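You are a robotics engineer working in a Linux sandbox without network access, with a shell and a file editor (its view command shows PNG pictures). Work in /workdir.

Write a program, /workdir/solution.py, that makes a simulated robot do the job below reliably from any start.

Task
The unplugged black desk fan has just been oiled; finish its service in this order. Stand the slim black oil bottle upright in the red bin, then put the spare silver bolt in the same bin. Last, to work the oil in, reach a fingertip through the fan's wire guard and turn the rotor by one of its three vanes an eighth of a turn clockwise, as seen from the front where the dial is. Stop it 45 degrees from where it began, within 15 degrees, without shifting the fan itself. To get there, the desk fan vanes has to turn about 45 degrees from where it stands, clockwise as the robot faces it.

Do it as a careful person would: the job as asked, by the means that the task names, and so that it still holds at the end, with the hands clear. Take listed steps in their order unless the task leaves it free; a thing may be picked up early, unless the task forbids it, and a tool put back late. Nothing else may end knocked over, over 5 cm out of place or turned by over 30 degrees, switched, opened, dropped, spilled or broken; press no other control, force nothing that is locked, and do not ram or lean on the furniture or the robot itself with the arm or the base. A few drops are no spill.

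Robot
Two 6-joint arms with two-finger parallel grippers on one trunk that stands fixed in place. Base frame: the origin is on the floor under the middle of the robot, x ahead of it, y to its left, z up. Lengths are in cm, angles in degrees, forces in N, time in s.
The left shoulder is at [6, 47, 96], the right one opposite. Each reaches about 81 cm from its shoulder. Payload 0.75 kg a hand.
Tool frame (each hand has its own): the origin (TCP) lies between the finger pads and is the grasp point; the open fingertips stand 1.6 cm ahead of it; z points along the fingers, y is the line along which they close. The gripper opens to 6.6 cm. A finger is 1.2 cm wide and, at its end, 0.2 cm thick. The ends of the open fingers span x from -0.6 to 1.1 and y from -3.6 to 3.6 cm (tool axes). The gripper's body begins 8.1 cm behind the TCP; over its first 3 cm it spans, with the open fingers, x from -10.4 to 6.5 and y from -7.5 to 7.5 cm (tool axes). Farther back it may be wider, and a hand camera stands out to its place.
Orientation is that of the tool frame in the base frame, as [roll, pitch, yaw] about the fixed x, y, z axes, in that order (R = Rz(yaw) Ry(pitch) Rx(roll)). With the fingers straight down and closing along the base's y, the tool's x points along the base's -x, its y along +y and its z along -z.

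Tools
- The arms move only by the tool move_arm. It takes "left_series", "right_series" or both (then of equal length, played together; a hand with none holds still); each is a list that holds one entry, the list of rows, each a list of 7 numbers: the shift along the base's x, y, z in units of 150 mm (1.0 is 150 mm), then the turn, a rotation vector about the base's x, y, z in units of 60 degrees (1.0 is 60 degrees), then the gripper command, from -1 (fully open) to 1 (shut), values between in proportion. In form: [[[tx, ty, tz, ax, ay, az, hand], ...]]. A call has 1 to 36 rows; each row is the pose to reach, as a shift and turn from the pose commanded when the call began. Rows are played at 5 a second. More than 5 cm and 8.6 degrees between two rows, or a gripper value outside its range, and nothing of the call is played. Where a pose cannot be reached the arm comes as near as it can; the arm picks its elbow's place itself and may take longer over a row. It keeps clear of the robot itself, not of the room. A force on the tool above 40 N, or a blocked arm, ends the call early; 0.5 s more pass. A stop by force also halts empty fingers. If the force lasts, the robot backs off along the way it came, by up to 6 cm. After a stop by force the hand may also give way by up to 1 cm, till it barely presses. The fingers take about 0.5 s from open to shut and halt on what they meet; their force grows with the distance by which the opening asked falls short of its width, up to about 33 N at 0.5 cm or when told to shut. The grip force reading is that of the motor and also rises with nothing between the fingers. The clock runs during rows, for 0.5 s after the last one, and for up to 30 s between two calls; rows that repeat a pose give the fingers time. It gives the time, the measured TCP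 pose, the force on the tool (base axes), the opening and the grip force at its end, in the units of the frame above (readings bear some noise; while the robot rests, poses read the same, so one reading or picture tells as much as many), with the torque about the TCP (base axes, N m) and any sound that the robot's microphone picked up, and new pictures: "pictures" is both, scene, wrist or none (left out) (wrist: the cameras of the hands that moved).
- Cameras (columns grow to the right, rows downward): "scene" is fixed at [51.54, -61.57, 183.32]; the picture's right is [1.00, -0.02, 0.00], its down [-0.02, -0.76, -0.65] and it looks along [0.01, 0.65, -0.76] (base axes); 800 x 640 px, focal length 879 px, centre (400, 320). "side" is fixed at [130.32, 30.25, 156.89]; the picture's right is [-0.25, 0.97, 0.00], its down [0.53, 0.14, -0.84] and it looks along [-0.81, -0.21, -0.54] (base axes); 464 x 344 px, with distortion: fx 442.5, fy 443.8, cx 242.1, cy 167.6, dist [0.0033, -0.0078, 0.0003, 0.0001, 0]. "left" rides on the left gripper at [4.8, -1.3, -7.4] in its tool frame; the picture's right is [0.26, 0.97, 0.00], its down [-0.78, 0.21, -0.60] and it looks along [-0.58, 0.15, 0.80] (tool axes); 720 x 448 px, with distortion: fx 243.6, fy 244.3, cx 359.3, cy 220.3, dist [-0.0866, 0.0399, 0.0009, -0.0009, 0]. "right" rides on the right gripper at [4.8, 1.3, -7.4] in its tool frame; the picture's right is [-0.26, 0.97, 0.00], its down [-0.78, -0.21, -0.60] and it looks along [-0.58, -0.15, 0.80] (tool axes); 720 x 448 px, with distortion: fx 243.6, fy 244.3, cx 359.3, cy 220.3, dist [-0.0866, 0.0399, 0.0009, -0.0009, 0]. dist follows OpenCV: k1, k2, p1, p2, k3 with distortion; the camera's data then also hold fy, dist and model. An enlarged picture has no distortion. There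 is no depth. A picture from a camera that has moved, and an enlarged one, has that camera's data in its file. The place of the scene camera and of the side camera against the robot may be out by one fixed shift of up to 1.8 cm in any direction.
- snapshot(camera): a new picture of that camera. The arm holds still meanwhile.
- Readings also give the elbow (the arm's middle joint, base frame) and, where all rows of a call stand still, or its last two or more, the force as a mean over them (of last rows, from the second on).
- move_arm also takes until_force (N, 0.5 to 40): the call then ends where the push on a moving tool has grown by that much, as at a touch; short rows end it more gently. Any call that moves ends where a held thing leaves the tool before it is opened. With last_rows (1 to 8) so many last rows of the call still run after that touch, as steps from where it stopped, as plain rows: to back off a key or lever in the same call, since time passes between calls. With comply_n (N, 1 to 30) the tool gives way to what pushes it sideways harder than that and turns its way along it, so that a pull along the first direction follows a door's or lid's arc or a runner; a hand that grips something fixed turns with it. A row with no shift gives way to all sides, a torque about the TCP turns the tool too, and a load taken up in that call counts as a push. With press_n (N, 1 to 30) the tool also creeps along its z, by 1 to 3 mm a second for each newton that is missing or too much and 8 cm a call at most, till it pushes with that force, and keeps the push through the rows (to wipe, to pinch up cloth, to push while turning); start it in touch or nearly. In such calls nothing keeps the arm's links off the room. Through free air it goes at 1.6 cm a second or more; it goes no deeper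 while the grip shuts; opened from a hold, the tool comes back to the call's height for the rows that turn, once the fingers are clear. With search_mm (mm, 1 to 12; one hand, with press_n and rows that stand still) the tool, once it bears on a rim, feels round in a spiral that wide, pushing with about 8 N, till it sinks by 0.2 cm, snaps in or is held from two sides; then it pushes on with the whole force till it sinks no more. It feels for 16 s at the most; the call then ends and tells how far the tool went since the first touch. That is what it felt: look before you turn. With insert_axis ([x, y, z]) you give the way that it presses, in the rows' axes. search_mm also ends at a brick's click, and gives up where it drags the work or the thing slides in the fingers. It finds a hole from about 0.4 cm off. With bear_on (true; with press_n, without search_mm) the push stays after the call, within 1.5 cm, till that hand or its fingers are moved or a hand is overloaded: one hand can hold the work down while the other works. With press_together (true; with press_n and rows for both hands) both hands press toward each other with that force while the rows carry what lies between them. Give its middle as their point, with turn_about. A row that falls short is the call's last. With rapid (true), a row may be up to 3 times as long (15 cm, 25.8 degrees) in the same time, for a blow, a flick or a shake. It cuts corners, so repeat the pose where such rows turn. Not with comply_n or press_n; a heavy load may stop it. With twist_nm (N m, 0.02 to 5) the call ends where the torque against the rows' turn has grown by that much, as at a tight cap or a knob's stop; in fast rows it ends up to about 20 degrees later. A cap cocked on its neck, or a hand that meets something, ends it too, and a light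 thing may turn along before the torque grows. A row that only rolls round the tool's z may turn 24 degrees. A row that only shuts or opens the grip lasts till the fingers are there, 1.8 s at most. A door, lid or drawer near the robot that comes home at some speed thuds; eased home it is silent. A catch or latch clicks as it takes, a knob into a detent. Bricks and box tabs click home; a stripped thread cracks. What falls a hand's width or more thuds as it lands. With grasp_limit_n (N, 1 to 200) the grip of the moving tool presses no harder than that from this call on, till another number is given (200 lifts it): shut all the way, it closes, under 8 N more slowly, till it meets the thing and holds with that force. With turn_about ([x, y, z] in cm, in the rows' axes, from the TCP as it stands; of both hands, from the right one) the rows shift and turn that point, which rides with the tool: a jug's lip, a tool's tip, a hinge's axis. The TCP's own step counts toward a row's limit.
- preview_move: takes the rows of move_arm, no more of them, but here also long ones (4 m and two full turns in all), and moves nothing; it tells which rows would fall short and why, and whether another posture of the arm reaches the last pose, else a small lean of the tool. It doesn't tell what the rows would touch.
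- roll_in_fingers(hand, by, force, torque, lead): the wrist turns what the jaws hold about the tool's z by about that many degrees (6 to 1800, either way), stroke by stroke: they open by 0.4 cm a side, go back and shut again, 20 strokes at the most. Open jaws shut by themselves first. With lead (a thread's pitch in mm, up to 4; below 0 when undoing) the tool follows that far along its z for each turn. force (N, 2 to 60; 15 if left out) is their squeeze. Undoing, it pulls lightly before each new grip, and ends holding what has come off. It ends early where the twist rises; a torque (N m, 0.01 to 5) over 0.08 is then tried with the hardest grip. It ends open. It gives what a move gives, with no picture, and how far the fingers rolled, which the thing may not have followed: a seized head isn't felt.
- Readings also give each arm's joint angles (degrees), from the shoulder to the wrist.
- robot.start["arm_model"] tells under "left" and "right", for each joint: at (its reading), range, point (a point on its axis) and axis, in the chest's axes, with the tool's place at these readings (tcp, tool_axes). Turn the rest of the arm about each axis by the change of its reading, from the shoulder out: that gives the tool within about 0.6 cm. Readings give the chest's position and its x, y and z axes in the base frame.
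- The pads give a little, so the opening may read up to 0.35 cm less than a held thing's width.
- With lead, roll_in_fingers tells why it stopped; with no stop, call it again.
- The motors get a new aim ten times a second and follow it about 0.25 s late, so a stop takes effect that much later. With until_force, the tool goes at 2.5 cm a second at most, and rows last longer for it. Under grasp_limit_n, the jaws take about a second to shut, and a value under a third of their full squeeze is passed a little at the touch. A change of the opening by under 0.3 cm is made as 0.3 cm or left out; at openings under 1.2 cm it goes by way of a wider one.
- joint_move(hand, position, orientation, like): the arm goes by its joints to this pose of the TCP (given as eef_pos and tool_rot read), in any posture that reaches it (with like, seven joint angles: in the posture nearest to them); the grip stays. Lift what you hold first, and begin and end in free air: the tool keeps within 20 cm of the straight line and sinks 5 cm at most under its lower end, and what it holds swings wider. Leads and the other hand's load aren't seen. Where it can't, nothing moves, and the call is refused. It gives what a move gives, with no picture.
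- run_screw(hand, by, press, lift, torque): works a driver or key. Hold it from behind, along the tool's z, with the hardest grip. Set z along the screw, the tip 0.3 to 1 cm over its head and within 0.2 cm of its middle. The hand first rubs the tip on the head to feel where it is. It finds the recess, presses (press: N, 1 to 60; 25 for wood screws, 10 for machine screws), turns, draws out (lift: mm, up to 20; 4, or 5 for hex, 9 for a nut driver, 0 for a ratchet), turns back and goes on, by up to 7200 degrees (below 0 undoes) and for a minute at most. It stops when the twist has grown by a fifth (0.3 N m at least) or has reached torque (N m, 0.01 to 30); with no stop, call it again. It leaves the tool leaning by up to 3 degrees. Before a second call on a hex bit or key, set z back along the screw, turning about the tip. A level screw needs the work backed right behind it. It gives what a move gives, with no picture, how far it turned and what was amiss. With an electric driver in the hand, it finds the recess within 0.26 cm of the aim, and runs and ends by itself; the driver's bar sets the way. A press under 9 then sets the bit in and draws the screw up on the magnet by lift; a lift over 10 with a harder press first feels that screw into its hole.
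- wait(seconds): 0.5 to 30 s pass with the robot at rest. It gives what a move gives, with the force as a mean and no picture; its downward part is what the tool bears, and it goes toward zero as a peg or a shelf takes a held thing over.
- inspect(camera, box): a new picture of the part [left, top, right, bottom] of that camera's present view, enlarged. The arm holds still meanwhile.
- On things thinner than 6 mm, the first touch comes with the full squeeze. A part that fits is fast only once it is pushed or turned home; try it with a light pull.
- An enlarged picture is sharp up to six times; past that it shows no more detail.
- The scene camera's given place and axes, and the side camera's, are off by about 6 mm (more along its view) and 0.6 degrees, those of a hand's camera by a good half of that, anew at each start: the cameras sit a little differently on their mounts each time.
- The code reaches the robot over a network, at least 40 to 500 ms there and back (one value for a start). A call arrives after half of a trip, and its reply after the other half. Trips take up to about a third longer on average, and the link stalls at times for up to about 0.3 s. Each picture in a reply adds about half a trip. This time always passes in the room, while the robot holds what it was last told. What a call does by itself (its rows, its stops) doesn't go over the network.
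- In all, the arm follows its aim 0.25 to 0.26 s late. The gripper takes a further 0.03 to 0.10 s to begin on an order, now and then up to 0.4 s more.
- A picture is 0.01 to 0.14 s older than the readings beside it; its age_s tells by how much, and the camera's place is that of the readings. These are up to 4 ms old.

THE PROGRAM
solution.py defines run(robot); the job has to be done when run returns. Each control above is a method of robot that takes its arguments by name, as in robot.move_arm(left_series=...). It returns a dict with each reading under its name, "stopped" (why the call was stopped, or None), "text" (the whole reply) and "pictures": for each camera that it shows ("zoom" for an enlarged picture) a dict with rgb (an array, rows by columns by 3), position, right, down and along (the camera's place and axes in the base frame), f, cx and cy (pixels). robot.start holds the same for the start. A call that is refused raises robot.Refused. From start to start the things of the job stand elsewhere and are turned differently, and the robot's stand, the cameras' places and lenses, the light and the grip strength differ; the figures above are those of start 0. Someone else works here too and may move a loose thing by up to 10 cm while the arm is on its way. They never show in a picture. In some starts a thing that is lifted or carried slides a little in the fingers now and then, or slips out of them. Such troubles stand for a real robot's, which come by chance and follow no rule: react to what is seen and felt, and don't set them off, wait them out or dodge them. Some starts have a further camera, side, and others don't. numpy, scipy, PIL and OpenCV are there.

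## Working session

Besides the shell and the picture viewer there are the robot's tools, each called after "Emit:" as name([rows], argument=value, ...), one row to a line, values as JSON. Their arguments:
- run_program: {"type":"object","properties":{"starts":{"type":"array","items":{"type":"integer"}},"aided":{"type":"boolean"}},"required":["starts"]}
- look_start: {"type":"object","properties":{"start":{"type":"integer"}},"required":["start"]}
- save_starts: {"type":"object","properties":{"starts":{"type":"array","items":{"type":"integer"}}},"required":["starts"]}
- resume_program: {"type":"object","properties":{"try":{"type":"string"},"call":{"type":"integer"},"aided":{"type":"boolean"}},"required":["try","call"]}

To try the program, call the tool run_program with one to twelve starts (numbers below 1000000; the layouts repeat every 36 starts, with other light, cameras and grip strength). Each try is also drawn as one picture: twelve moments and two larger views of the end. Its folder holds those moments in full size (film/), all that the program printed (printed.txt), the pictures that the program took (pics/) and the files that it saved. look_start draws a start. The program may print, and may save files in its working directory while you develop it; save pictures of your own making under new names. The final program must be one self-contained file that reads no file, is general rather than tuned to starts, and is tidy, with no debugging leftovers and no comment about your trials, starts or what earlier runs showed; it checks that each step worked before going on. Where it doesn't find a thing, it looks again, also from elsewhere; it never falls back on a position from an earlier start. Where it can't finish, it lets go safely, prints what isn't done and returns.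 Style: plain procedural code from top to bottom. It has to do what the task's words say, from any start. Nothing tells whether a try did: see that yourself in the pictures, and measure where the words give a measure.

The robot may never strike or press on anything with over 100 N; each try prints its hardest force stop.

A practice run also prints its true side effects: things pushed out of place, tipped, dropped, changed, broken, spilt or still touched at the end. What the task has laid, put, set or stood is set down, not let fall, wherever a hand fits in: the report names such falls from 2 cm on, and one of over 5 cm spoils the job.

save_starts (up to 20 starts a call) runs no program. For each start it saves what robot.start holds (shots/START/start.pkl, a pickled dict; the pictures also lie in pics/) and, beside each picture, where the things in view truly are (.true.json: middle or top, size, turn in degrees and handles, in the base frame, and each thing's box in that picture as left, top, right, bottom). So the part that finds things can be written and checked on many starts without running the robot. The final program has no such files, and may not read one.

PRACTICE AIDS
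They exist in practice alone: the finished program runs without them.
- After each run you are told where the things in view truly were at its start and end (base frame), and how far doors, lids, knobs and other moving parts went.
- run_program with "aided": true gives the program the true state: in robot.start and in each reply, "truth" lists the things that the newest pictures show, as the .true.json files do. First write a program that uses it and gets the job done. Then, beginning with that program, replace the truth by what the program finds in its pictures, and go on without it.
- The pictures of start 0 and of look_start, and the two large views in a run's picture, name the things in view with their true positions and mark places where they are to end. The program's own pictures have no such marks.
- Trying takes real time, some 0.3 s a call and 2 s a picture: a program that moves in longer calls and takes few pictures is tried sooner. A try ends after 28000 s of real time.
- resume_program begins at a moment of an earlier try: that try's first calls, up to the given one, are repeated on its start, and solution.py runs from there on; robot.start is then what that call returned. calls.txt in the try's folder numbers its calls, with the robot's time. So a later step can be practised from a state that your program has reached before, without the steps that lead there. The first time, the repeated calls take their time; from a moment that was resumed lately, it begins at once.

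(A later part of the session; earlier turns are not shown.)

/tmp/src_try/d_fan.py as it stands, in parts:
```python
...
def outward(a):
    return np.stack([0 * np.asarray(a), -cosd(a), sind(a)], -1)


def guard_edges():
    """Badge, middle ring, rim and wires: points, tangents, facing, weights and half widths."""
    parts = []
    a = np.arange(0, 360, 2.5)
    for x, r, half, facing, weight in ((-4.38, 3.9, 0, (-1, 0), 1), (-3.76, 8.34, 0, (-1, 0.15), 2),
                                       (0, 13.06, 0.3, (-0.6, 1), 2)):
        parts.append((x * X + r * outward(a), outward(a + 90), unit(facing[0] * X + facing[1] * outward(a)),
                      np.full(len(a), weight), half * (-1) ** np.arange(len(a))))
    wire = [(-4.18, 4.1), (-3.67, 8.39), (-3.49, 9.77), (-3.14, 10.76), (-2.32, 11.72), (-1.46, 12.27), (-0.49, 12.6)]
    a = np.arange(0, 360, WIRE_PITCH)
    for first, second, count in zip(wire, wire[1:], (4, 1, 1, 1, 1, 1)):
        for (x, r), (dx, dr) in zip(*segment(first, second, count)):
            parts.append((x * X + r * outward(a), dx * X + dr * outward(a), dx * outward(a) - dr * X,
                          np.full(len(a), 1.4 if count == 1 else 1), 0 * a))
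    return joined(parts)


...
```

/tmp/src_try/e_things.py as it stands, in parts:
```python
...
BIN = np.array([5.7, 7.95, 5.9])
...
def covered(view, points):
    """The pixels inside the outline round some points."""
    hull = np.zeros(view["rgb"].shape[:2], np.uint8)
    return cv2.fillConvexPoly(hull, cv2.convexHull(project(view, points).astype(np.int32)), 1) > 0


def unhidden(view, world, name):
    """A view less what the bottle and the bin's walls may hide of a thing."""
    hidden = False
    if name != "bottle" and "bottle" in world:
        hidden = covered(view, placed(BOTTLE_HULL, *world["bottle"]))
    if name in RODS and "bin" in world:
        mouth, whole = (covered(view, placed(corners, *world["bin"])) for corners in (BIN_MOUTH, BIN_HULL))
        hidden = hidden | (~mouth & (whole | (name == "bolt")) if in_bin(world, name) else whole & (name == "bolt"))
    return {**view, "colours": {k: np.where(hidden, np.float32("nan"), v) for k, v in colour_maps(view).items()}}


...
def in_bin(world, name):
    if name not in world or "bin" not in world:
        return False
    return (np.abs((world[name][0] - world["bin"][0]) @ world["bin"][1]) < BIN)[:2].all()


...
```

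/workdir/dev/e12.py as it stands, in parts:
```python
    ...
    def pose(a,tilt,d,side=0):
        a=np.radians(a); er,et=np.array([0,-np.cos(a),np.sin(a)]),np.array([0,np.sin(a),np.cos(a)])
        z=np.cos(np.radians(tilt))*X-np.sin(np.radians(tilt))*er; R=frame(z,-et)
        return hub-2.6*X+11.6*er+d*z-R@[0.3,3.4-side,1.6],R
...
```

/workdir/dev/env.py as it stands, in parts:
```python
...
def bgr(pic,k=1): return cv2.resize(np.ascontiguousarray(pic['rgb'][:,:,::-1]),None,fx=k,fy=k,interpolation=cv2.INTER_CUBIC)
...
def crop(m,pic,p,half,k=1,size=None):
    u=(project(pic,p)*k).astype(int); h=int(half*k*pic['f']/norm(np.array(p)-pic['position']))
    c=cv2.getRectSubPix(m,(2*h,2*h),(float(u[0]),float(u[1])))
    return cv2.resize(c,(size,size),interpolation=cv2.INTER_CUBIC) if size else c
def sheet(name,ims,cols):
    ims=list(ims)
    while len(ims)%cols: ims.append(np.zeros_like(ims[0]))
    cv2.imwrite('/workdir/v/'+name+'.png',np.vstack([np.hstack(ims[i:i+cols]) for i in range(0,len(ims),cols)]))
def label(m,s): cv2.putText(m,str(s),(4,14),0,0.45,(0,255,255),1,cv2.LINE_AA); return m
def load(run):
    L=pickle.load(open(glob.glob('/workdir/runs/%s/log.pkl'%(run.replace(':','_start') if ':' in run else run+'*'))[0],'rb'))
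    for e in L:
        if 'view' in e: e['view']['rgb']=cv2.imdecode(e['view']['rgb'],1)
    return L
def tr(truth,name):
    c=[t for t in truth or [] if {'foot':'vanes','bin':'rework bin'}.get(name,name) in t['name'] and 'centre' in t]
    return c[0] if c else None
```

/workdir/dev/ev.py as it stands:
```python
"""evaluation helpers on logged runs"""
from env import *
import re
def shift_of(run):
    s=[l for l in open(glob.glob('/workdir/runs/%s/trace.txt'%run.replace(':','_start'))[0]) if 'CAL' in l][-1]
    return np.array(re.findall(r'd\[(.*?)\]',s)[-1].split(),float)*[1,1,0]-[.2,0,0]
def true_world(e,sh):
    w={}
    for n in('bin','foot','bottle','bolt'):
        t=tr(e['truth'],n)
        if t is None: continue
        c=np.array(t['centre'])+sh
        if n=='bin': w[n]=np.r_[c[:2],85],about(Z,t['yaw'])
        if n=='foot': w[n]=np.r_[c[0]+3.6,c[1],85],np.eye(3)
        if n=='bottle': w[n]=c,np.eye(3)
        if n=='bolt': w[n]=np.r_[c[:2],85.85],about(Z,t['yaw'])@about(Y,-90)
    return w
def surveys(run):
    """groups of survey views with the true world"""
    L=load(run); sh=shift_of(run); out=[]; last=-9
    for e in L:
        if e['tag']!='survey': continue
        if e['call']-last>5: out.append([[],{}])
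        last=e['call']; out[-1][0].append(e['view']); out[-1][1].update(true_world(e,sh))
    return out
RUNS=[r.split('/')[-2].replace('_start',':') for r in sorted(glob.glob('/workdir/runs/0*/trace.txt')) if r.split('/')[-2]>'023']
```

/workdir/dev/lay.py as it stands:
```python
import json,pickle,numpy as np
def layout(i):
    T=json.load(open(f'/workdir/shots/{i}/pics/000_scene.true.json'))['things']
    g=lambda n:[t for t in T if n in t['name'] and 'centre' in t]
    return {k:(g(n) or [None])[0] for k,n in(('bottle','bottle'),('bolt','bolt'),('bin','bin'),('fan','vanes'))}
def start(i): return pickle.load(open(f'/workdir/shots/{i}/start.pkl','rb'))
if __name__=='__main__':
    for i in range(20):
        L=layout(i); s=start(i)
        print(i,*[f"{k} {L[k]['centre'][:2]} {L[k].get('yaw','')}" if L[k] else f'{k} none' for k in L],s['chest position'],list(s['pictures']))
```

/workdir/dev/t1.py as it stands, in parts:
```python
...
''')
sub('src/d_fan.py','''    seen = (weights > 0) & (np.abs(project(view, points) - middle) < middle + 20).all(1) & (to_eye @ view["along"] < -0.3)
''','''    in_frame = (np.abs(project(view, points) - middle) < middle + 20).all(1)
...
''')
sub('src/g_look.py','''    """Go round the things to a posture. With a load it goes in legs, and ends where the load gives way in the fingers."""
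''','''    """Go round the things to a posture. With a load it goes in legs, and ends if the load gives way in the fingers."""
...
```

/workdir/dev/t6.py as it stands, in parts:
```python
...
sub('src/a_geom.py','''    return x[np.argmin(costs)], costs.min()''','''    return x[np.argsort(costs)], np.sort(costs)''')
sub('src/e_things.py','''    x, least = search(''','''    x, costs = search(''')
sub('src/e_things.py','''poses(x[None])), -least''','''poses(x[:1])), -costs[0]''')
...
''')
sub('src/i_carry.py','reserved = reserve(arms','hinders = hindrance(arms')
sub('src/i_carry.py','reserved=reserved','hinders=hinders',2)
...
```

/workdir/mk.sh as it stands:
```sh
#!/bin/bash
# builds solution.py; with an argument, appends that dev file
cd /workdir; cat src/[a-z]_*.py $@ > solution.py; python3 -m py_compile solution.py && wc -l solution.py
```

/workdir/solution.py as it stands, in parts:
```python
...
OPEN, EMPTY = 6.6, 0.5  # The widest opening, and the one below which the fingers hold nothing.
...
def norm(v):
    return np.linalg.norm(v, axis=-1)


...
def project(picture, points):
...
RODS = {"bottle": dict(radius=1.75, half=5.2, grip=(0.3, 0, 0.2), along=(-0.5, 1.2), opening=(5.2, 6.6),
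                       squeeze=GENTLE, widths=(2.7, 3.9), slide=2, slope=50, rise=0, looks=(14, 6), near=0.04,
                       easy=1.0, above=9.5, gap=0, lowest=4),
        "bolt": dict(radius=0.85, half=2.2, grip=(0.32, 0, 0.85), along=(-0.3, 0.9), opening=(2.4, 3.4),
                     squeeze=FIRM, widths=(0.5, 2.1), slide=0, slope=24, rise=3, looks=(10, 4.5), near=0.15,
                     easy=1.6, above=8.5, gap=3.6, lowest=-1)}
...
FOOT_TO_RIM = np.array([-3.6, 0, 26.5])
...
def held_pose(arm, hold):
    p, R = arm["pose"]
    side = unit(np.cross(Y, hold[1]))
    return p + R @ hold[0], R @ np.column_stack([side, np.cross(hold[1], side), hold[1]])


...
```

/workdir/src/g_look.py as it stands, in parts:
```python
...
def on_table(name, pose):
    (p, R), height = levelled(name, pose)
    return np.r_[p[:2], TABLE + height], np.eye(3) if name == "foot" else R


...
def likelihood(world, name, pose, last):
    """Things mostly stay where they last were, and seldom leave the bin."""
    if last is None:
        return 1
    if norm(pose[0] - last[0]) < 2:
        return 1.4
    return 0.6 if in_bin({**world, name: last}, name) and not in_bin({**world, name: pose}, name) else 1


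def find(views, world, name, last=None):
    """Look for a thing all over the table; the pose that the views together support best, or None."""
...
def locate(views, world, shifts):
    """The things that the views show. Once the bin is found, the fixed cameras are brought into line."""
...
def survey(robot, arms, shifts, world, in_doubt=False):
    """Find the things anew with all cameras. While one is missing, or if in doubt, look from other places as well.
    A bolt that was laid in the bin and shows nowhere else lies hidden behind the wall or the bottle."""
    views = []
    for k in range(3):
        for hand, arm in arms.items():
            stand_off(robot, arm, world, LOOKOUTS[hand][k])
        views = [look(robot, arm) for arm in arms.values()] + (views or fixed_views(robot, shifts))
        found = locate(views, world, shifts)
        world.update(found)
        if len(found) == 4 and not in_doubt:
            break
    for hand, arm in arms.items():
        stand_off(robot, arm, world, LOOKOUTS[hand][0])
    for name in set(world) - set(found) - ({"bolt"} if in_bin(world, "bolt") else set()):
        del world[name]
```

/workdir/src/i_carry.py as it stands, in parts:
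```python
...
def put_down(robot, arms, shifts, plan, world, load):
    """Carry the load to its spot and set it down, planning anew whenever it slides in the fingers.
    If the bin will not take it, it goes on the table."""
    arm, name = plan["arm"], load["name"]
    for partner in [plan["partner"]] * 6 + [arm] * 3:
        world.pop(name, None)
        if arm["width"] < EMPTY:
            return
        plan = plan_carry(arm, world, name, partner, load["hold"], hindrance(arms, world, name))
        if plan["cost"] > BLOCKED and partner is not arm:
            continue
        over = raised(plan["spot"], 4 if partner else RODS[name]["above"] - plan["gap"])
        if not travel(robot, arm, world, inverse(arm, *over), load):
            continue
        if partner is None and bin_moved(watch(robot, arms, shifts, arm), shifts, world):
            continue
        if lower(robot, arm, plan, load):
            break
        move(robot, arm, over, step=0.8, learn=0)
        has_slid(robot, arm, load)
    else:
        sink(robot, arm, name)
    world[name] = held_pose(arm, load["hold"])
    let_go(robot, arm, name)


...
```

View /workdir/v/w6.png

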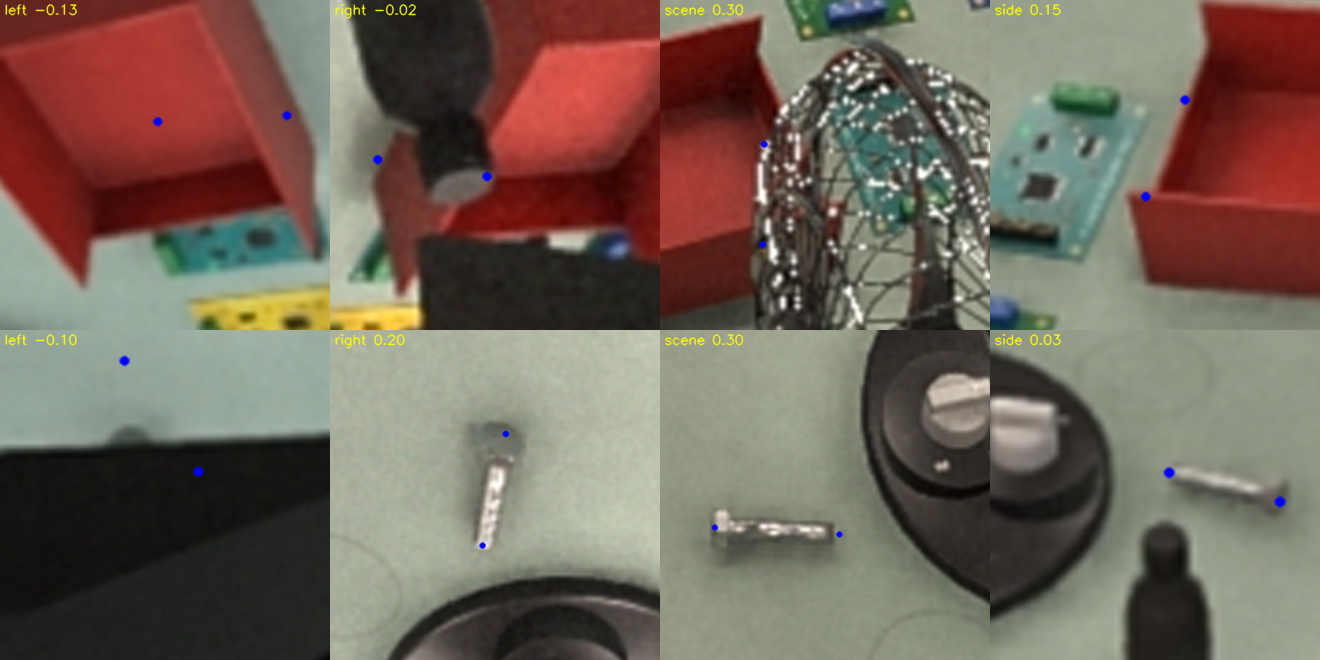

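```bash
cd /workdir; python3 - <<'EOF'
def sub(p,old,new):
    s=open(p).read(); assert s.count(old)==1,(p,old); open(p,'w').write(s.replace(old,new))
sub('src/d_fan.py','''def guard_edges():''','''GUARD_HULL = np.concatenate([x * X + r * outward(np.arange(0, 360, 20))
                             for x, r in ((-5.3, 9.5), (-3.3, 13), (0, 14.2), (3.3, 13), (5.3, 9.5))])


def guard_edges():''')
sub('src/e_things.py','''    """A view less what the bottle and the bin's walls may hide of a thing."""
    hidden = False
''','''    """A view less what the bottle and the bin's walls may hide of a thing.
    The fixed cameras look past the fan's guard, whose wires glint like the bolt."""
    hidden = False
''')
sub('src/e_things.py','''    if name in RODS and "bin" in world:
        mouth, whole''','''    if name == "bolt" and "foot" in world and "name" in view:
        hidden = hidden | covered(view, world["foot"][0] + FOOT_TO_RIM + GUARD_HULL)
    if name in RODS and "bin" in world:
        mouth, whole''')
sub('src/g_look.py','''    """Things mostly stay where they last were, and seldom leave the bin."""
    if last is None:
        return 1
    if norm(pose[0] - last[0]) < 2:
        return 1.4
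    return 0.6 if in_bin({**world, name: last}, name) and not in_bin({**world, name: pose}, name) else 1
''','''    """Things mostly stay where they last were, and seldom enter or leave the bin. The bolt has to be brought there."""
    inside = in_bin({**world, name: pose}, name)
    if last is None:
        return 0 if inside and name == "bolt" else 1
    if norm(pose[0] - last[0]) < 2:
        return 1.4
    return 1 if inside == in_bin({**world, name: last}, name) else 0.6
''')
sub('src/g_look.py','''A bolt that was laid in the bin and shows''','''A bolt that was let go in the bin and shows''')
sub('src/i_carry.py','''        if arm["width"] < EMPTY:
            return
        plan = plan_carry''','''        if arm["width"] < EMPTY:
            if name == "bolt":
                world[name] = on_table(name, held_pose(arm, load["hold"]))
            return
        plan = plan_carry''')
EOF
cat > dev/w7.py <<'EOF'
exec(open('/workdir/dev/env.py').read())
ims=[]
for run in ('056:5781','052:2060','052:3323','052:35'):
    L=[e for e in load(run) if e['tag']=='survey' and 'name' in e['view']]
    for e in L[-2:]:
        v=e['view']; W=e['world']; m=bgr(v,2)
        h=cv2.convexHull((project(v,W['foot'][0]+FOOT_TO_RIM+GUARD_HULL)*2).astype(np.int32)); cv2.polylines(m,[h],True,(0,255,255),1)
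        ims.append(label(crop(m,v,W['foot'][0]+FOOT_TO_RIM,22,2,330),run+' '+v['name']))
sheet('w7',ims,4)
EOF
python3 dev/w7.py; ./mk.sh; python3 dev/lint.py; cp old/solution_053.py solution.py
```

```text
1495 solution.py
undefined set()
unused ['run']
lines 1495 long []
```

View /workdir/v/w7.png

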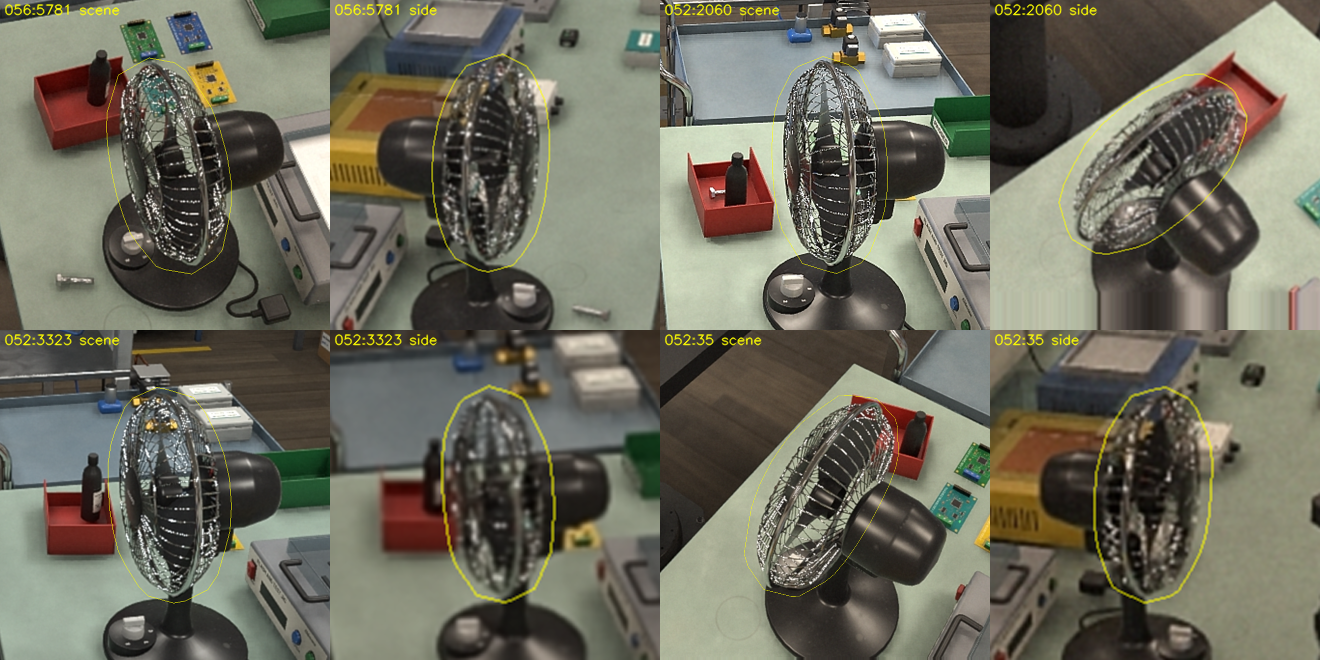

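```bash
cd /workdir; cat > dev/w8.py <<'EOF'
exec(open('/workdir/dev/env.py').read())
n=0; bad=[]; t0=time.time()
for f in sorted(sum((glob.glob('/workdir/runs/%s_*/log.pkl'%r) for r in sys.argv[1].split(',')),[])):
    run=f.split('/')[-2]; L=pickle.load(open(f,'rb'))
    groups=[]
    for i,e in enumerate(L):
        if e['tag']=='survey' and e.get('hand')=='left' and i+2<len(L) and L[i+2]['tag']=='survey' and 'name' in L[i+2]['view']:
            g=L[i:i+3]+([L[i+3]] if i+3<len(L) and L[i+3]['tag']=='survey' and 'name' in L[i+3]['view'] else [])
            groups.append((g,L[i+len(g)]['world'] if i+len(g)<len(L) else g[0]['world']))
    for g,after in groups[:2]+groups[2:][-1:]:
        T=[tr(e['truth'],'bolt') for e in g if tr(e['truth'],'bolt')]
        if not T or 'bin' not in after or 'foot' not in after: continue
        c=np.array(T[-1]['centre']); views=[{**e['view'],'rgb':cv2.imdecode(e['view']['rgb'],1)} for e in g]
        w={k:after[k] for k in('bin','foot','bottle') if k in after}
        inside=in_bin({**w,'bolt':(c,)},'bolt')
        last=g[0]['world'].get('bolt') if inside else None
        p=find(views,w,'bolt',last); n+=1
        if p is None: bad.append('%s/%d:none%s'%(run,g[0]['call'],'(bin)'*inside))
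        elif norm(p[0][:2]-c[:2])>2.5: bad.append('%s/%d:off%.0f%s%s'%(run,g[0]['call'],norm(p[0][:2]-c[:2]),'(bin)'*inside,'->BIN'*bool(in_bin({**w,'bolt':p},'bolt'))))
print(__import__('os').environ.get('SRC','new'),n,'surveys',*bad,'%.0fs'%(time.time()-t0))
EOF
(OMP_NUM_THREADS=1 SRC=/workdir/old/src_053 python3 dev/w8.py 056,052,039,040 > v/w8_old.txt 2>&1 & OMP_NUM_THREADS=1 python3 dev/w8.py 056,052,039,040 > v/w8_new.txt 2>&1; wait); cat v/w8_old.txt v/w8_new.txt
```

```text
Traceback (most recent call last):
  File "/workdir/dev/w8.py", line 19, in <module>
    elif norm(p[0][:2]-c[:2])>2.5: bad.append('%s/%d:off%.0f%s%s'%(run,g[0]['call'],norm(p[0][:2]-c[:2]),'(bin)'*inside,'->BIN'*bool(in_bin({**w,'bolt':p},'bolt'))))
                                                                                                         ~~~~~~~^~~~~~~
TypeError: can't multiply sequence by non-int of type 'numpy.bool'
Traceback (most recent call last):
  File "/workdir/dev/w8.py", line 19, in <module>
    elif norm(p[0][:2]-c[:2])>2.5: bad.append('%s/%d:off%.0f%s%s'%(run,g[0]['call'],norm(p[0][:2]-c[:2]),'(bin)'*inside,'->BIN'*bool(in_bin({**w,'bolt':p},'bolt'))))
                                                                                                         ~~~~~~~^~~~~~~
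TypeError: can't multiply sequence by non-int of type 'numpy.bool'
```

```bash
cd /workdir; sed -i "s/inside=in_bin({\*\*w,'bolt':(c,)},'bolt')/inside=bool(in_bin({**w,'bolt':(c,)},'bolt'))/" dev/w8.py; (OMP_NUM_THREADS=1 SRC=/workdir/old/src_053 python3 dev/w8.py 056,052,039,040 > v/w8_old.txt 2>&1 & OMP_NUM_THREADS=1 python3 dev/w8.py 056,052,039,040 > v/w8_new.txt 2>&1; wait); cat v/w8_old.txt v/w8_new.txt
```

```text
/workdir/old/src_053 73 surveys 039_start2037/27:off5 039_start2037/65:off4 039_start2037/119:off4 039_start2152/26:off3 040_start2339/26:off3 056_start5781/26:off3 186s
new 73 surveys 039_start2037/27:off5 039_start2037/65:off5 039_start2037/119:off5 039_start2152/26:off3 040_start2339/26:off3 056_start5781/26:off3 175s
```

```bash
cd /workdir; ls shots | wc -l; cat > dev/w9.py <<'EOF'
exec(open('/workdir/dev/env.py').read())
out=[]; n=0
def pic(f):
    j=json.load(open(f[:-4]+'.json')); return {**{k:np.array(v) if isinstance(v,list) else v for k,v in j.items()},'rgb':cv2.imread(f)[:,:,::-1].copy()}
for d in sorted(glob.glob('/workdir/runs/05[345]_*')):
    views=[{**pic(f),'name':f[:-4].split('_')[-1]} for f in sorted(glob.glob(d+'/pics/000_s*.png'))]
    shifts={v['name']:np.zeros(3) for v in views}; w=locate(views,{},shifts); n+=1
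    out.append('%s:%s%s'%(d.split('start')[-1],np.round(w['bolt'][0][:2]).astype(int).tolist() if 'bolt' in w else None,'BIN'*bool(in_bin(w,'bolt'))))
print(*out)
EOF
(OMP_NUM_THREADS=1 SRC=/workdir/old/src_053 python3 dev/w9.py > v/w9_old.txt 2>&1 & OMP_NUM_THREADS=1 python3 dev/w9.py > v/w9_new.txt 2>&1; wait); cat v/w9_old.txt; echo; cat v/w9_new.txt
```

```text
20
3617:[52, -27] 3655:[53, -27] 3692:[61, -25] 3731:[55, -16] 3768:[50, -26] 3806:[57, -19] 3843:[53, -19] 3881:[51, -18] 3918:[52, -7] 3956:[51, -25] 3993:[53, -21] 4030:[52, -23] 5004:[55, -10] 5041:[52, -19] 5078:[56, -20] 5115:[53, -17] 5152:[61, -12] 5189:[47, -24] 5226:[57, -20] 5263:[56, -28] 5300:[50, -25] 5337:[57, -15] 5374:[54, -28] 5411:[58, -9] 5448:[55, -30] 5485:[54, -16] 5522:[53, -13] 5559:[51, -21] 5596:[57, -27] 5670:[59, -9] 5781:[70, 5]BIN 5818:[59, -26] 5929:[58, -12] 6040:[54, -28] 6151:[56, -5] 6299:[58, -26]

3617:[52, -27] 3655:[53, -27] 3692:[61, -25] 3731:[55, -16] 3768:[50, -26] 3806:[57, -19] 3843:[53, -19] 3881:[51, -18] 3918:[52, -7] 3956:[51, -25] 3993:[53, -21] 4030:[52, -23] 5004:[55, -10] 5041:[52, -19] 5078:[56, -20] 5115:[53, -17] 5152:[61, -12] 5189:[47, -24] 5226:[57, -20] 5263:[56, -28] 5300:[50, -25] 5337:[57, -15] 5374:[54, -28] 5411:[58, -9] 5448:[55, -30] 5485:[54, -16] 5522:[53, -13] 5559:[51, -21] 5596:[57, -27] 5670:[59, -9] 5781:[55, -24] 5818:[59, -26] 5929:[58, -12] 6040:[54, -28] 6151:[56, -5] 6299:[58, -26]
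```

View /workdir/runs/055_start6040/film.png

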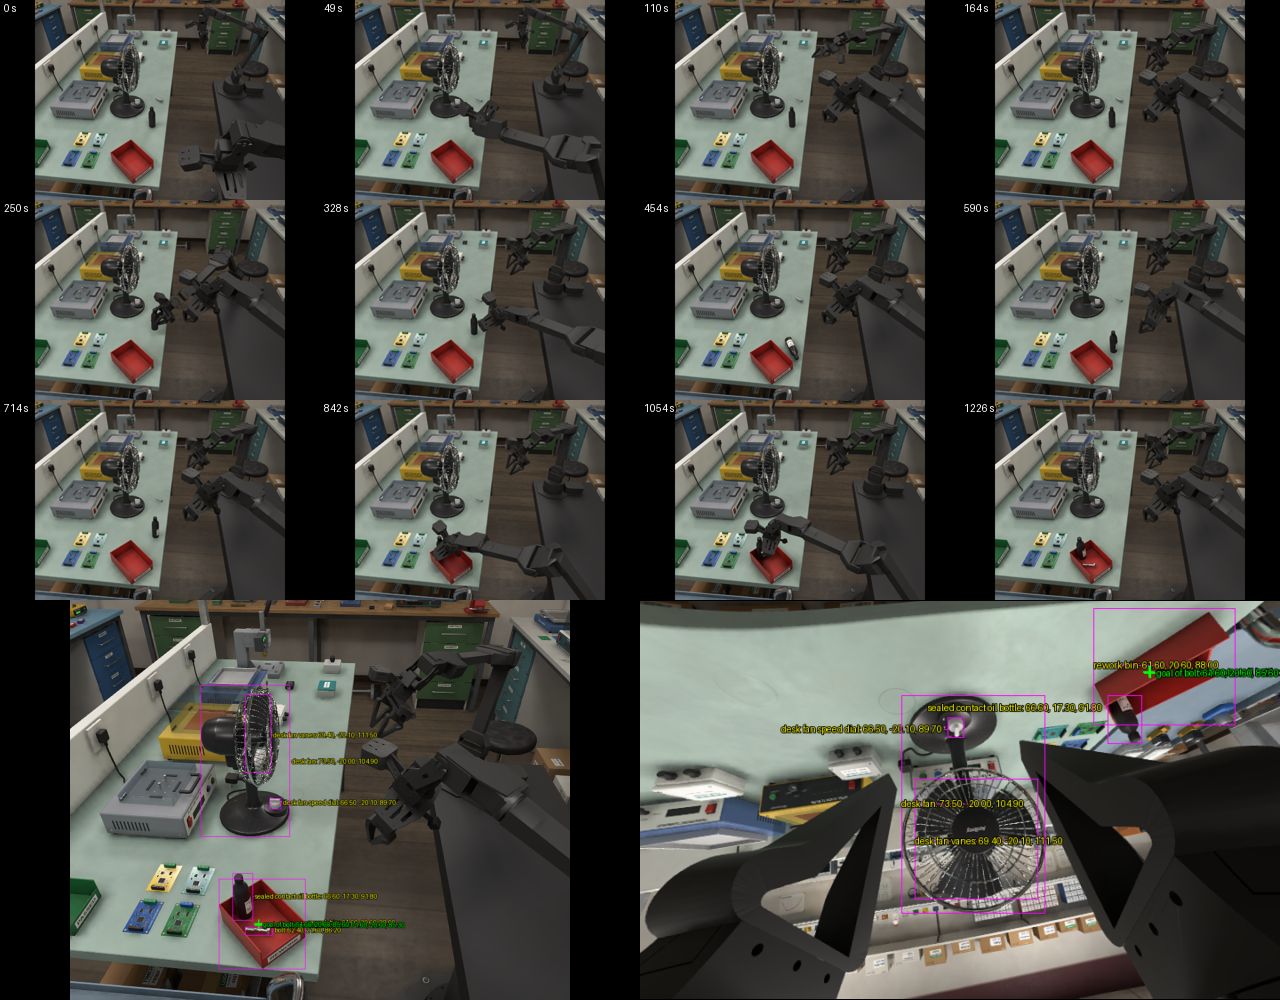

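```bash
cd /workdir; rm -rf old/src_057; cp -r src old/src_057; for d in runs/05[345]_*; do echo -n "${d##*start}:$(grep -c snapshot $d/calls.txt)/$(ls $d/pics/000_s*.png | wc -l) "; done; echo; awk '$4=="snapshot"{printf "%s@%s ", $1, $2}' runs/055_start6040/calls.txt; echo; grep -v -E "move_arm$|snapshot$" runs/05[345]_*/calls.txt | cut -c1-140 | head -30
```

```text
3617:16/2 3655:16/2 3692:12/2 3731:12/2 3768:10/2 3806:18/2 3843:16/2 3881:12/2 3918:14/2 3956:18/2 3993:14/2 4030:16/2 5004:12/2 5041:12/2 5078:14/2 5115:14/2 5152:12/2 5189:12/2 5226:16/2 5263:12/2 5300:12/2 5337:14/2 5374:16/2 5411:14/2 5448:18/2 5485:12/2 5522:12/2 5559:16/2 5596:14/2 5670:14/2 5781:6/2 5818:20/2 5929:12/2 6040:22/2 6151:12/2 6299:12/2 
28@164.2 29@164.9 71@291.4 72@292.0 91@393.9 92@394.5 103@454.2 104@454.8 150@596.9 151@597.5 192@719.3 193@719.9 211@799.8 212@800.5 253@862.5 254@863.1 298@978.7 299@979.3 321@1053.9 322@1054.5 356@1105.8 357@1106.4 
runs/053_start3956/calls.txt:107 337.7 s wait
runs/053_start3956/calls.txt:135 414.0 s wait
runs/053_start3956/calls.txt:163 491.2 s wait
runs/053_start4030/calls.txt:153 436.1 s wait
runs/055_start5448/calls.txt:109 349.8 s wait
runs/055_start5448/calls.txt:181 543.0 s wait
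runs/055_start5818/calls.txt:194 585.2 s wait
runs/055_start5818/calls.txt:219 668.9 s wait
runs/055_start5818/calls.txt:243 749.5 s wait
runs/055_start6040/calls.txt:86 379.7 s wait
```

```bash
cd /workdir; n=0; for d in runs/* shots/*; do [ -f $d/pics/000_scene.png ] && [ ! -f $d/pics/000_side.png ] && echo -n "$d "; done; echo; grep -l "side" dev/*.py | head -20; cat dev/w5.py | head -20
```

```text
dev/b2.py
dev/c1.py
dev/e11.py
dev/e12.py
dev/e2.py
dev/e7.py
dev/h10.py
dev/h2.py
dev/h3.py
dev/h4.py
dev/h5.py
dev/h9.py
dev/l1.py
dev/look.py
dev/s1.py
dev/s2.py
dev/s3.py
dev/t1.py
dev/t3.py
dev/t43.py
from ev import *
for run in ['024:4','024:8','024:13','024:7','024:2']:
    L=load(run); e=[e for e in L if e['tag']=='watch' and e['load'] and e['load']['name']=='bolt'][0]
    s=[x for x in L if x['tag']=='still_there' and x['call']<e['call']][-1]
    arm=make_arm(lay.start(int(run.split(':')[1])),'left'); arm.update(e['arms']['left']); arm['opening']=0
    ld=e['load']; goal=arm['q']; R=s['arms']['left']['pose'][1]; b=s['world']['bolt'][0]
    p=b-R@ld['hold'][0]+3.3*Z; arm['q']=inverse(arm,p,R)
    path=np.r_[arm['q'][None],plan_way(arm,e['world'],goal,ld)]; P,Rr=linkage(arm,path)[2:]
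    balls=placed(ld['hold'][0]+np.c_[np.linspace(-2.9,2.9,7)]*ld['hold'][1],P,Rr)
    d=distance('bin',e['world']['bin'],balls)-np.array([.4]*6+[.85])
    print(run,'clear',d.min(1)[::2].round(1),'\n   z',balls[::2,3,2].round(1), 'axis z %.2f'%(Rr[-1]@ld['hold'][1])[2])
```

```bash
cd /workdir; cat > dev/w10.py <<'EOF'
exec(open('/workdir/dev/env.py').read())
def pic(f):
    j=json.load(open(f[:-4]+'.json')); return {**{k:np.array(v) if isinstance(v,list) else v for k,v in j.items()},'rgb':cv2.imread(f)[:,:,::-1].copy()}
out=[]
for d in sorted(glob.glob('/workdir/runs/05[345]_*'))[int(sys.argv[1])::2]:
    views=[{**pic(f),'name':f[:-4].split('_')[-1]} for f in sorted(glob.glob(d+'/pics/000_s*.png'))]
    both=locate([dict(v) for v in views],{},{v['name']:np.zeros(3) for v in views}); one=locate(views[:1],{},{'scene':np.zeros(3)})
    msg=['%s %s'%(k,'missing' if k not in one else 'off %.0f'%norm(one[k][0]-both[k][0])) for k in both if k not in one or norm(one[k][0]-both[k][0])>2]
    if msg: out.append('%s(cam %s): %s'%(d.split('start')[-1],views[0]['position'].round().astype(int).tolist(),', '.join(msg)))
print(*out,sep='\n')
EOF
(OMP_NUM_THREADS=1 python3 dev/w10.py 0 & OMP_NUM_THREADS=1 python3 dev/w10.py 1; wait)
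cat > dev/noside.py <<'EOF'


_run_all = run
def run(robot):
    robot.start["pictures"].pop("side", None)
    print("cameras", list(robot.start["pictures"]))
    _run_all(robot)
EOF
```

```text
3881(cam [25, -121, 225]): bin off 3
5263(cam [43, 68, 175]): bolt missing
5818(cam [99, -63, 211]): foot missing, bottle missing
6040(cam [43, 77, 164]): bolt missing
3843(cam [96, -75, 203]): foot missing, bottle missing
3918(cam [51, -63, 181]): bolt missing
5004(cam [49, -82, 160]): bin missing, foot off 3, bottle off 6, bolt off 6
5929(cam [32, 98, 192]): bolt missing
6151(cam [36, 110, 177]): bin off 3
```

```bash
cd /workdir; ./mk.sh dev/trace.py dev/noside.py
```

```text
1600 solution.py
```

Emit:
run_program(starts=[5818,3843,5004,5781,5263,3881], aided=true)

```text
start 5818: the program ran to its end; ended at 716 s after 280 calls; force stops 0; side effects: none; picture: runs/057_start5818/film.png
truly, at the start (base frame, cm): sealed contact oil bottle middle [54.0, -5.0, 91.5], turned -33.0 degrees; rework bin top [58.2, 19.8, 85.3], turned 107.0 degrees; bolt middle [57.3, -25.6, 85.9], turned 114.0 degrees; rework bin middle [58.2, 19.8, 88.0], turned 107.0 degrees; desk fan vanes middle [69.3, -20.0, 111.5], turned to -0.0 degrees (shut 0.0, open 180.0)
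truly, at the end (base frame, cm): sealed contact oil bottle middle [63.7, 21.9, 91.8], turned 24.0 degrees; rework bin top [58.2, 19.8, 85.3], turned 107.0 degrees; bolt middle [59.4, 18.3, 86.2], turned 164.0 degrees; rework bin middle [58.2, 19.8, 88.0], turned 107.0 degrees; desk fan vanes middle [69.4, -20.0, 111.5], turned to 44.7 degrees (shut 0.0, open 180.0); desk fan speed dial middle [66.5, -20.1, 89.7], turned to 0.0 degrees (shut 0.0, open 120.0); desk fan middle [73.5, -20.0, 104.9], turned -90.0 degrees
truly, parts that move: desk fan vanes turns from 0 (shut) to 180 (open) degrees: -0 at the start, -0 to 44.7 on the way, 44.7 at the end; desk fan speed dial turns from 0 (shut) to 120 (open) degrees: 0 at the start, 0 to 0 on the way, 0 at the end; insulation tester power switch turns from -7 (shut) to 7 (open) degrees: -7 at the start, -7 to -7 on the way, -7 at the end; programming jig power switch turns from -7 (shut) to 7 (open) degrees: -7 at the start, -7 to -7 on the way, -7 at the end; programming jig flash key slides from 0 (shut) to 3 (open) mm: -0 at the start, -0 to -0 on the way, -0 at the end; programming jig test key slides from 0 (shut) to 3 (open) mm: -0 at the start, -0 to -0 on the way, -0 at the end; programming jig clamp turns from 0 (shut) to 80 (open) degrees: -0 at the start, -0 to -0 on the way, -0 at the end; insulation tester hood turns from 0 (shut) to 80 (open) degrees: -0 at the start, -0 to -0 on the way, -0 at the end
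cameras ['scene', 'right', 'left']
Done: bottle and bolt are in the bin, and the rotor has turned by 44 degrees.
wall 1653 cpu 256 pics 76

start 3843: the program ran to its end; ended at 696 s after 280 calls; force stops 0; side effects: none; picture: runs/057_start3843/film.png
truly, at the start (base frame, cm): sealed contact oil bottle middle [53.8, -10.4, 91.5], turned 54.0 degrees; rework bin top [61.5, 17.9, 85.3], turned 8.0 degrees; bolt middle [52.6, -19.3, 85.9], turned -44.0 degrees; rework bin middle [61.5, 17.9, 88.0], turned 8.0 degrees; desk fan vanes middle [69.3, -20.0, 111.5], turned to -0.0 degrees (shut 0.0, open 180.0)
truly, at the end (base frame, cm): sealed contact oil bottle middle [64.1, 13.5, 91.8], turned 60.0 degrees; rework bin top [61.6, 18.5, 85.3], turned 8.0 degrees; bolt middle [63.0, 19.3, 86.2], turned 1.0 degrees; rework bin middle [61.6, 18.5, 88.0], turned 8.0 degrees; desk fan vanes middle [69.4, -20.1, 111.5], turned to 42.4 degrees (shut 0.0, open 180.0); desk fan speed dial middle [66.6, -20.1, 89.7], turned to 0.0 degrees (shut 0.0, open 120.0); desk fan middle [73.6, -20.0, 104.9], turned -89.0 degrees
truly, parts that move: desk fan vanes turns from 0 (shut) to 180 (open) degrees: -0 at the start, -0 to 42.4 on the way, 42.4 at the end; desk fan speed dial turns from 0 (shut) to 120 (open) degrees: 0 at the start, 0 to 0 on the way, 0 at the end; insulation tester power switch turns from -7 (shut) to 7 (open) degrees: -7 at the start, -7 to -7 on the way, -7 at the end; programming jig power switch turns from -7 (shut) to 7 (open) degrees: -7 at the start, -7 to -7 on the way, -7 at the end; programming jig test key slides from 0 (shut) to 3 (open) mm: -0 at the start, -0 to -0 on the way, -0 at the end; programming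 jig flash key slides from 0 (shut) to 3 (open) mm: -0 at the start, -0 to -0 on the way, -0 at the end; insulation tester voltage dial turns from -70 (shut) to 70 (open) degrees: -70 at the start, -70 to -70 on the way, -70 at the end; programming jig clamp turns from 0 (shut) to 80 (open) degrees: -0 at the start, -0 to -0 on the way, -0 at the end
cameras ['scene', 'right', 'left']
Done: bottle and bolt are in the bin, and the rotor has turned by 41 degrees.
wall 1639 cpu 275 pics 76

start 5004: the program ran to its end; ended at 716 s after 245 calls; force stops 0; side effects: none; picture: runs/057_start5004/film.png
truly, at the start (base frame, cm): sealed contact oil bottle middle [61.9, 5.4, 91.5], turned 70.0 degrees; rework bin top [66.0, 20.6, 85.3], turned -60.0 degrees; bolt middle [55.5, -8.7, 85.9], turned -67.0 degrees; rework bin middle [66.0, 20.6, 88.0], turned -60.0 degrees; desk fan vanes middle [69.3, -15.0, 111.5], turned to -0.0 degrees (shut 0.0, open 180.0)
truly, at the end (base frame, cm): sealed contact oil bottle middle [70.5, 22.5, 91.8], turned 101.0 degrees; rework bin top [65.7, 20.4, 85.3], turned -60.0 degrees; bolt middle [65.6, 18.9, 86.2], turned -57.0 degrees; rework bin middle [65.7, 20.4, 88.0], turned -60.0 degrees; desk fan vanes middle [69.4, -15.0, 111.5], turned to 44.5 degrees (shut 0.0, open 180.0); desk fan speed dial middle [66.5, -15.0, 89.7], turned to 0.0 degrees (shut 0.0, open 120.0); desk fan middle [73.5, -15.0, 104.9], turned -90.0 degrees
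truly, parts that move: desk fan vanes turns from 0 (shut) to 180 (open) degrees: -0 at the start, -0 to 44.5 on the way, 44.5 at the end; desk fan speed dial turns from 0 (shut) to 120 (open) degrees: 0 at the start, 0 to 0 on the way, 0 at the end; insulation tester power switch turns from -7 (shut) to 7 (open) degrees: -7 at the start, -7 to -7 on the way, -7 at the end; programming jig power switch turns from -7 (shut) to 7 (open) degrees: -7 at the start, -7 to -7 on the way, -7 at the end; programming jig flash key slides from 0 (shut) to 3 (open) mm: -0 at the start, -0 to -0 on the way, -0 at the end; programming jig test key slides from 0 (shut) to 3 (open) mm: -0 at the start, -0 to -0 on the way, -0 at the end; programming jig clamp turns from 0 (shut) to 80 (open) degrees: -0 at the start, -0 to -0 on the way, -0 at the end; insulation tester hood turns from 0 (shut) to 80 (open) degrees: -0 at the start, -0 to -0 on the way, -0 at the end
cameras ['scene', 'right', 'left']
Done: bottle and bolt are in the bin, and the rotor has turned by 43 degrees.
wall 1585 cpu 262 pics 65

start 5781: the program ran to its end; ended at 543 s after 234 calls; force stops 0; side effects: bolt was let fall 2 cm into its place; picture: runs/057_start5781/film.png
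truly, at the start (base frame, cm): sealed contact oil bottle middle [56.7, -4.7, 91.5], turned 99.0 degrees; rework bin top [67.2, 7.1, 85.3], turned 93.0 degrees; bolt middle [57.2, -22.4, 85.9], turned -15.0 degrees; rework bin middle [67.2, 7.1, 88.0], turned 93.0 degrees; desk fan vanes middle [69.3, -20.0, 111.5], turned to -0.0 degrees (shut 0.0, open 180.0)
truly, at the end (base frame, cm): sealed contact oil bottle middle [70.2, 8.1, 91.8], turned 79.0 degrees; rework bin top [67.4, 7.0, 85.3], turned 94.0 degrees; bolt middle [67.7, 5.9, 86.0], turned 140.0 degrees; rework bin middle [67.4, 7.0, 88.0], turned 94.0 degrees; desk fan vanes middle [69.4, -20.0, 111.5], turned to 47.3 degrees (shut 0.0, open 180.0); desk fan speed dial middle [66.5, -20.0, 89.7], turned to 0.0 degrees (shut 0.0, open 120.0); desk fan middle [73.5, -20.0, 104.9], turned -90.0 degrees
truly, parts that move: desk fan vanes turns from 0 (shut) to 180 (open) degrees: -0 at the start, -0 to 47.3 on the way, 47.3 at the end; desk fan speed dial turns from 0 (shut) to 120 (open) degrees: 0 at the start, 0 to 0 on the way, 0 at the end; insulation tester power switch turns from -7 (shut) to 7 (open) degrees: -7 at the start, -7 to -7 on the way, -7 at the end; programming jig power switch turns from -7 (shut) to 7 (open) degrees: -7 at the start, -7 to -7 on the way, -7 at the end; programming jig flash key slides from 0 (shut) to 3 (open) mm: -0 at the start, -0 to -0 on the way, -0 at the end; programming jig test key slides from 0 (shut) to 3 (open) mm: -0 at the start, -0 to -0 on the way, -0 at the end; programming jig clamp turns from 0 (shut) to 80 (open) degrees: -0 at the start, -0 to -0 on the way, -0 at the end; insulation tester hood turns from 0 (shut) to 80 (open) degrees: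 -0 at the start, -0 to -0 on the way, -0 at the end
cameras ['scene', 'right', 'left']
Done: bottle and bolt are in the bin, and the rotor has turned by 48 degrees.
wall 1292 cpu 208 pics 61

start 5263: the program ran to its end; ended at 884 s after 374 calls; force stops 0; side effects: none; picture: runs/057_start5263/film.png
truly, at the start (base frame, cm): sealed contact oil bottle middle [51.5, -14.6, 91.5], turned -51.0 degrees; rework bin top [55.4, 8.0, 85.3], turned -46.0 degrees; bolt middle [56.4, -25.4, 85.9], turned -31.0 degrees; rework bin middle [55.4, 8.0, 88.0], turned -46.0 degrees; desk fan vanes middle [69.3, -20.0, 111.5], turned to -0.0 degrees (shut 0.0, open 180.0)
truly, at the end (base frame, cm): sealed contact oil bottle middle [53.9, 2.2, 91.8], turned -8.0 degrees; rework bin top [55.4, 8.0, 85.3], turned -46.0 degrees; bolt middle [61.0, 10.9, 86.1], turned -48.0 degrees; rework bin middle [55.4, 8.0, 88.0], turned -46.0 degrees; desk fan vanes middle [69.4, -20.1, 111.5], turned to 42.6 degrees (shut 0.0, open 180.0); desk fan speed dial middle [66.5, -20.1, 89.7], turned to 0.0 degrees (shut 0.0, open 120.0); desk fan middle [73.5, -20.0, 104.9], turned -90.0 degrees
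truly, parts that move: desk fan vanes turns from 0 (shut) to 180 (open) degrees: -0 at the start, -0 to 42.6 on the way, 42.6 at the end; desk fan speed dial turns from 0 (shut) to 120 (open) degrees: 0 at the start, 0 to 0 on the way, 0 at the end; insulation tester power switch turns from -7 (shut) to 7 (open) degrees: -7 at the start, -7 to -7 on the way, -7 at the end; programming jig power switch turns from -7 (shut) to 7 (open) degrees: -7 at the start, -7 to -7 on the way, -7 at the end; programming jig flash key slides from 0 (shut) to 3 (open) mm: -0 at the start, -0 to -0 on the way, -0 at the end; programming jig test key slides from 0 (shut) to 3 (open) mm: -0 at the start, -0 to -0 on the way, -0 at the end; programming jig clamp turns from 0 (shut) to 80 (open) degrees: -0 at the start, -0 to -0 on the way, -0 at the end; insulation tester voltage dial turns from -70 (shut) to 70 (open) degrees: -70 at the start, -70 to -70 on the way, -70 at the end
cameras ['scene', 'right', 'left']
Done: bottle and bolt are in the bin, and the rotor has turned by 43 degrees.
wall 2131 cpu 389 pics 98

start 3881: the program ran to its end; ended at 455 s after 189 calls; force stops 0; side effects: none; picture: runs/057_start3881/film.png
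truly, at the start (base frame, cm): sealed contact oil bottle middle [53.2, -13.3, 91.5], turned 57.0 degrees; rework bin top [55.3, 3.4, 85.3], turned -6.0 degrees; bolt middle [50.7, -21.8, 85.9], turned -1.0 degrees; rework bin middle [55.3, 3.4, 88.0], turned -6.0 degrees; desk fan vanes middle [69.3, -25.0, 111.5], turned to -0.0 degrees (shut 0.0, open 180.0)
truly, at the end (base frame, cm): sealed contact oil bottle middle [56.0, -1.3, 91.8], turned 50.0 degrees; rework bin top [55.3, 3.4, 85.3], turned -6.0 degrees; bolt middle [55.3, 9.4, 86.2], turned 7.0 degrees; rework bin middle [55.3, 3.4, 88.0], turned -6.0 degrees; desk fan vanes middle [69.4, -25.1, 111.5], turned to 44.0 degrees (shut 0.0, open 180.0); desk fan speed dial middle [66.5, -25.1, 89.7], turned to 0.0 degrees (shut 0.0, open 120.0); desk fan middle [73.6, -25.0, 104.9], turned -89.0 degrees
truly, parts that move: desk fan vanes turns from 0 (shut) to 180 (open) degrees: -0 at the start, -0 to 44 on the way, 44 at the end; desk fan speed dial turns from 0 (shut) to 120 (open) degrees: 0 at the start, 0 to 0 on the way, 0 at the end; programming jig flash key slides from 0 (shut) to 3 (open) mm: -0 at the start, -0 to -0 on the way, -0 at the end; programming jig power switch turns from -7 (shut) to 7 (open) degrees: -7 at the start, -7 to -7 on the way, -7 at the end; programming jig test key slides from 0 (shut) to 3 (open) mm: -0 at the start, -0 to -0 on the way, -0 at the end; insulation tester power switch turns from -7 (shut) to 7 (open) degrees: -7 at the start, -7 to -7 on the way, -7 at the end; insulation tester voltage dial turns from -70 (shut) to 70 (open) degrees: -70 at the start, -70 to -70 on the way, -70 at the end; programming jig clamp turns from 0 (shut) to 80 (open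) degrees: -0 at the start, -0 to -0 on the way, -0 at the end
cameras ['scene', 'right', 'left']
Done: bottle and bolt are in the bin, and the rotor has turned by 43 degrees.
wall 1058 cpu 156 pics 56
```

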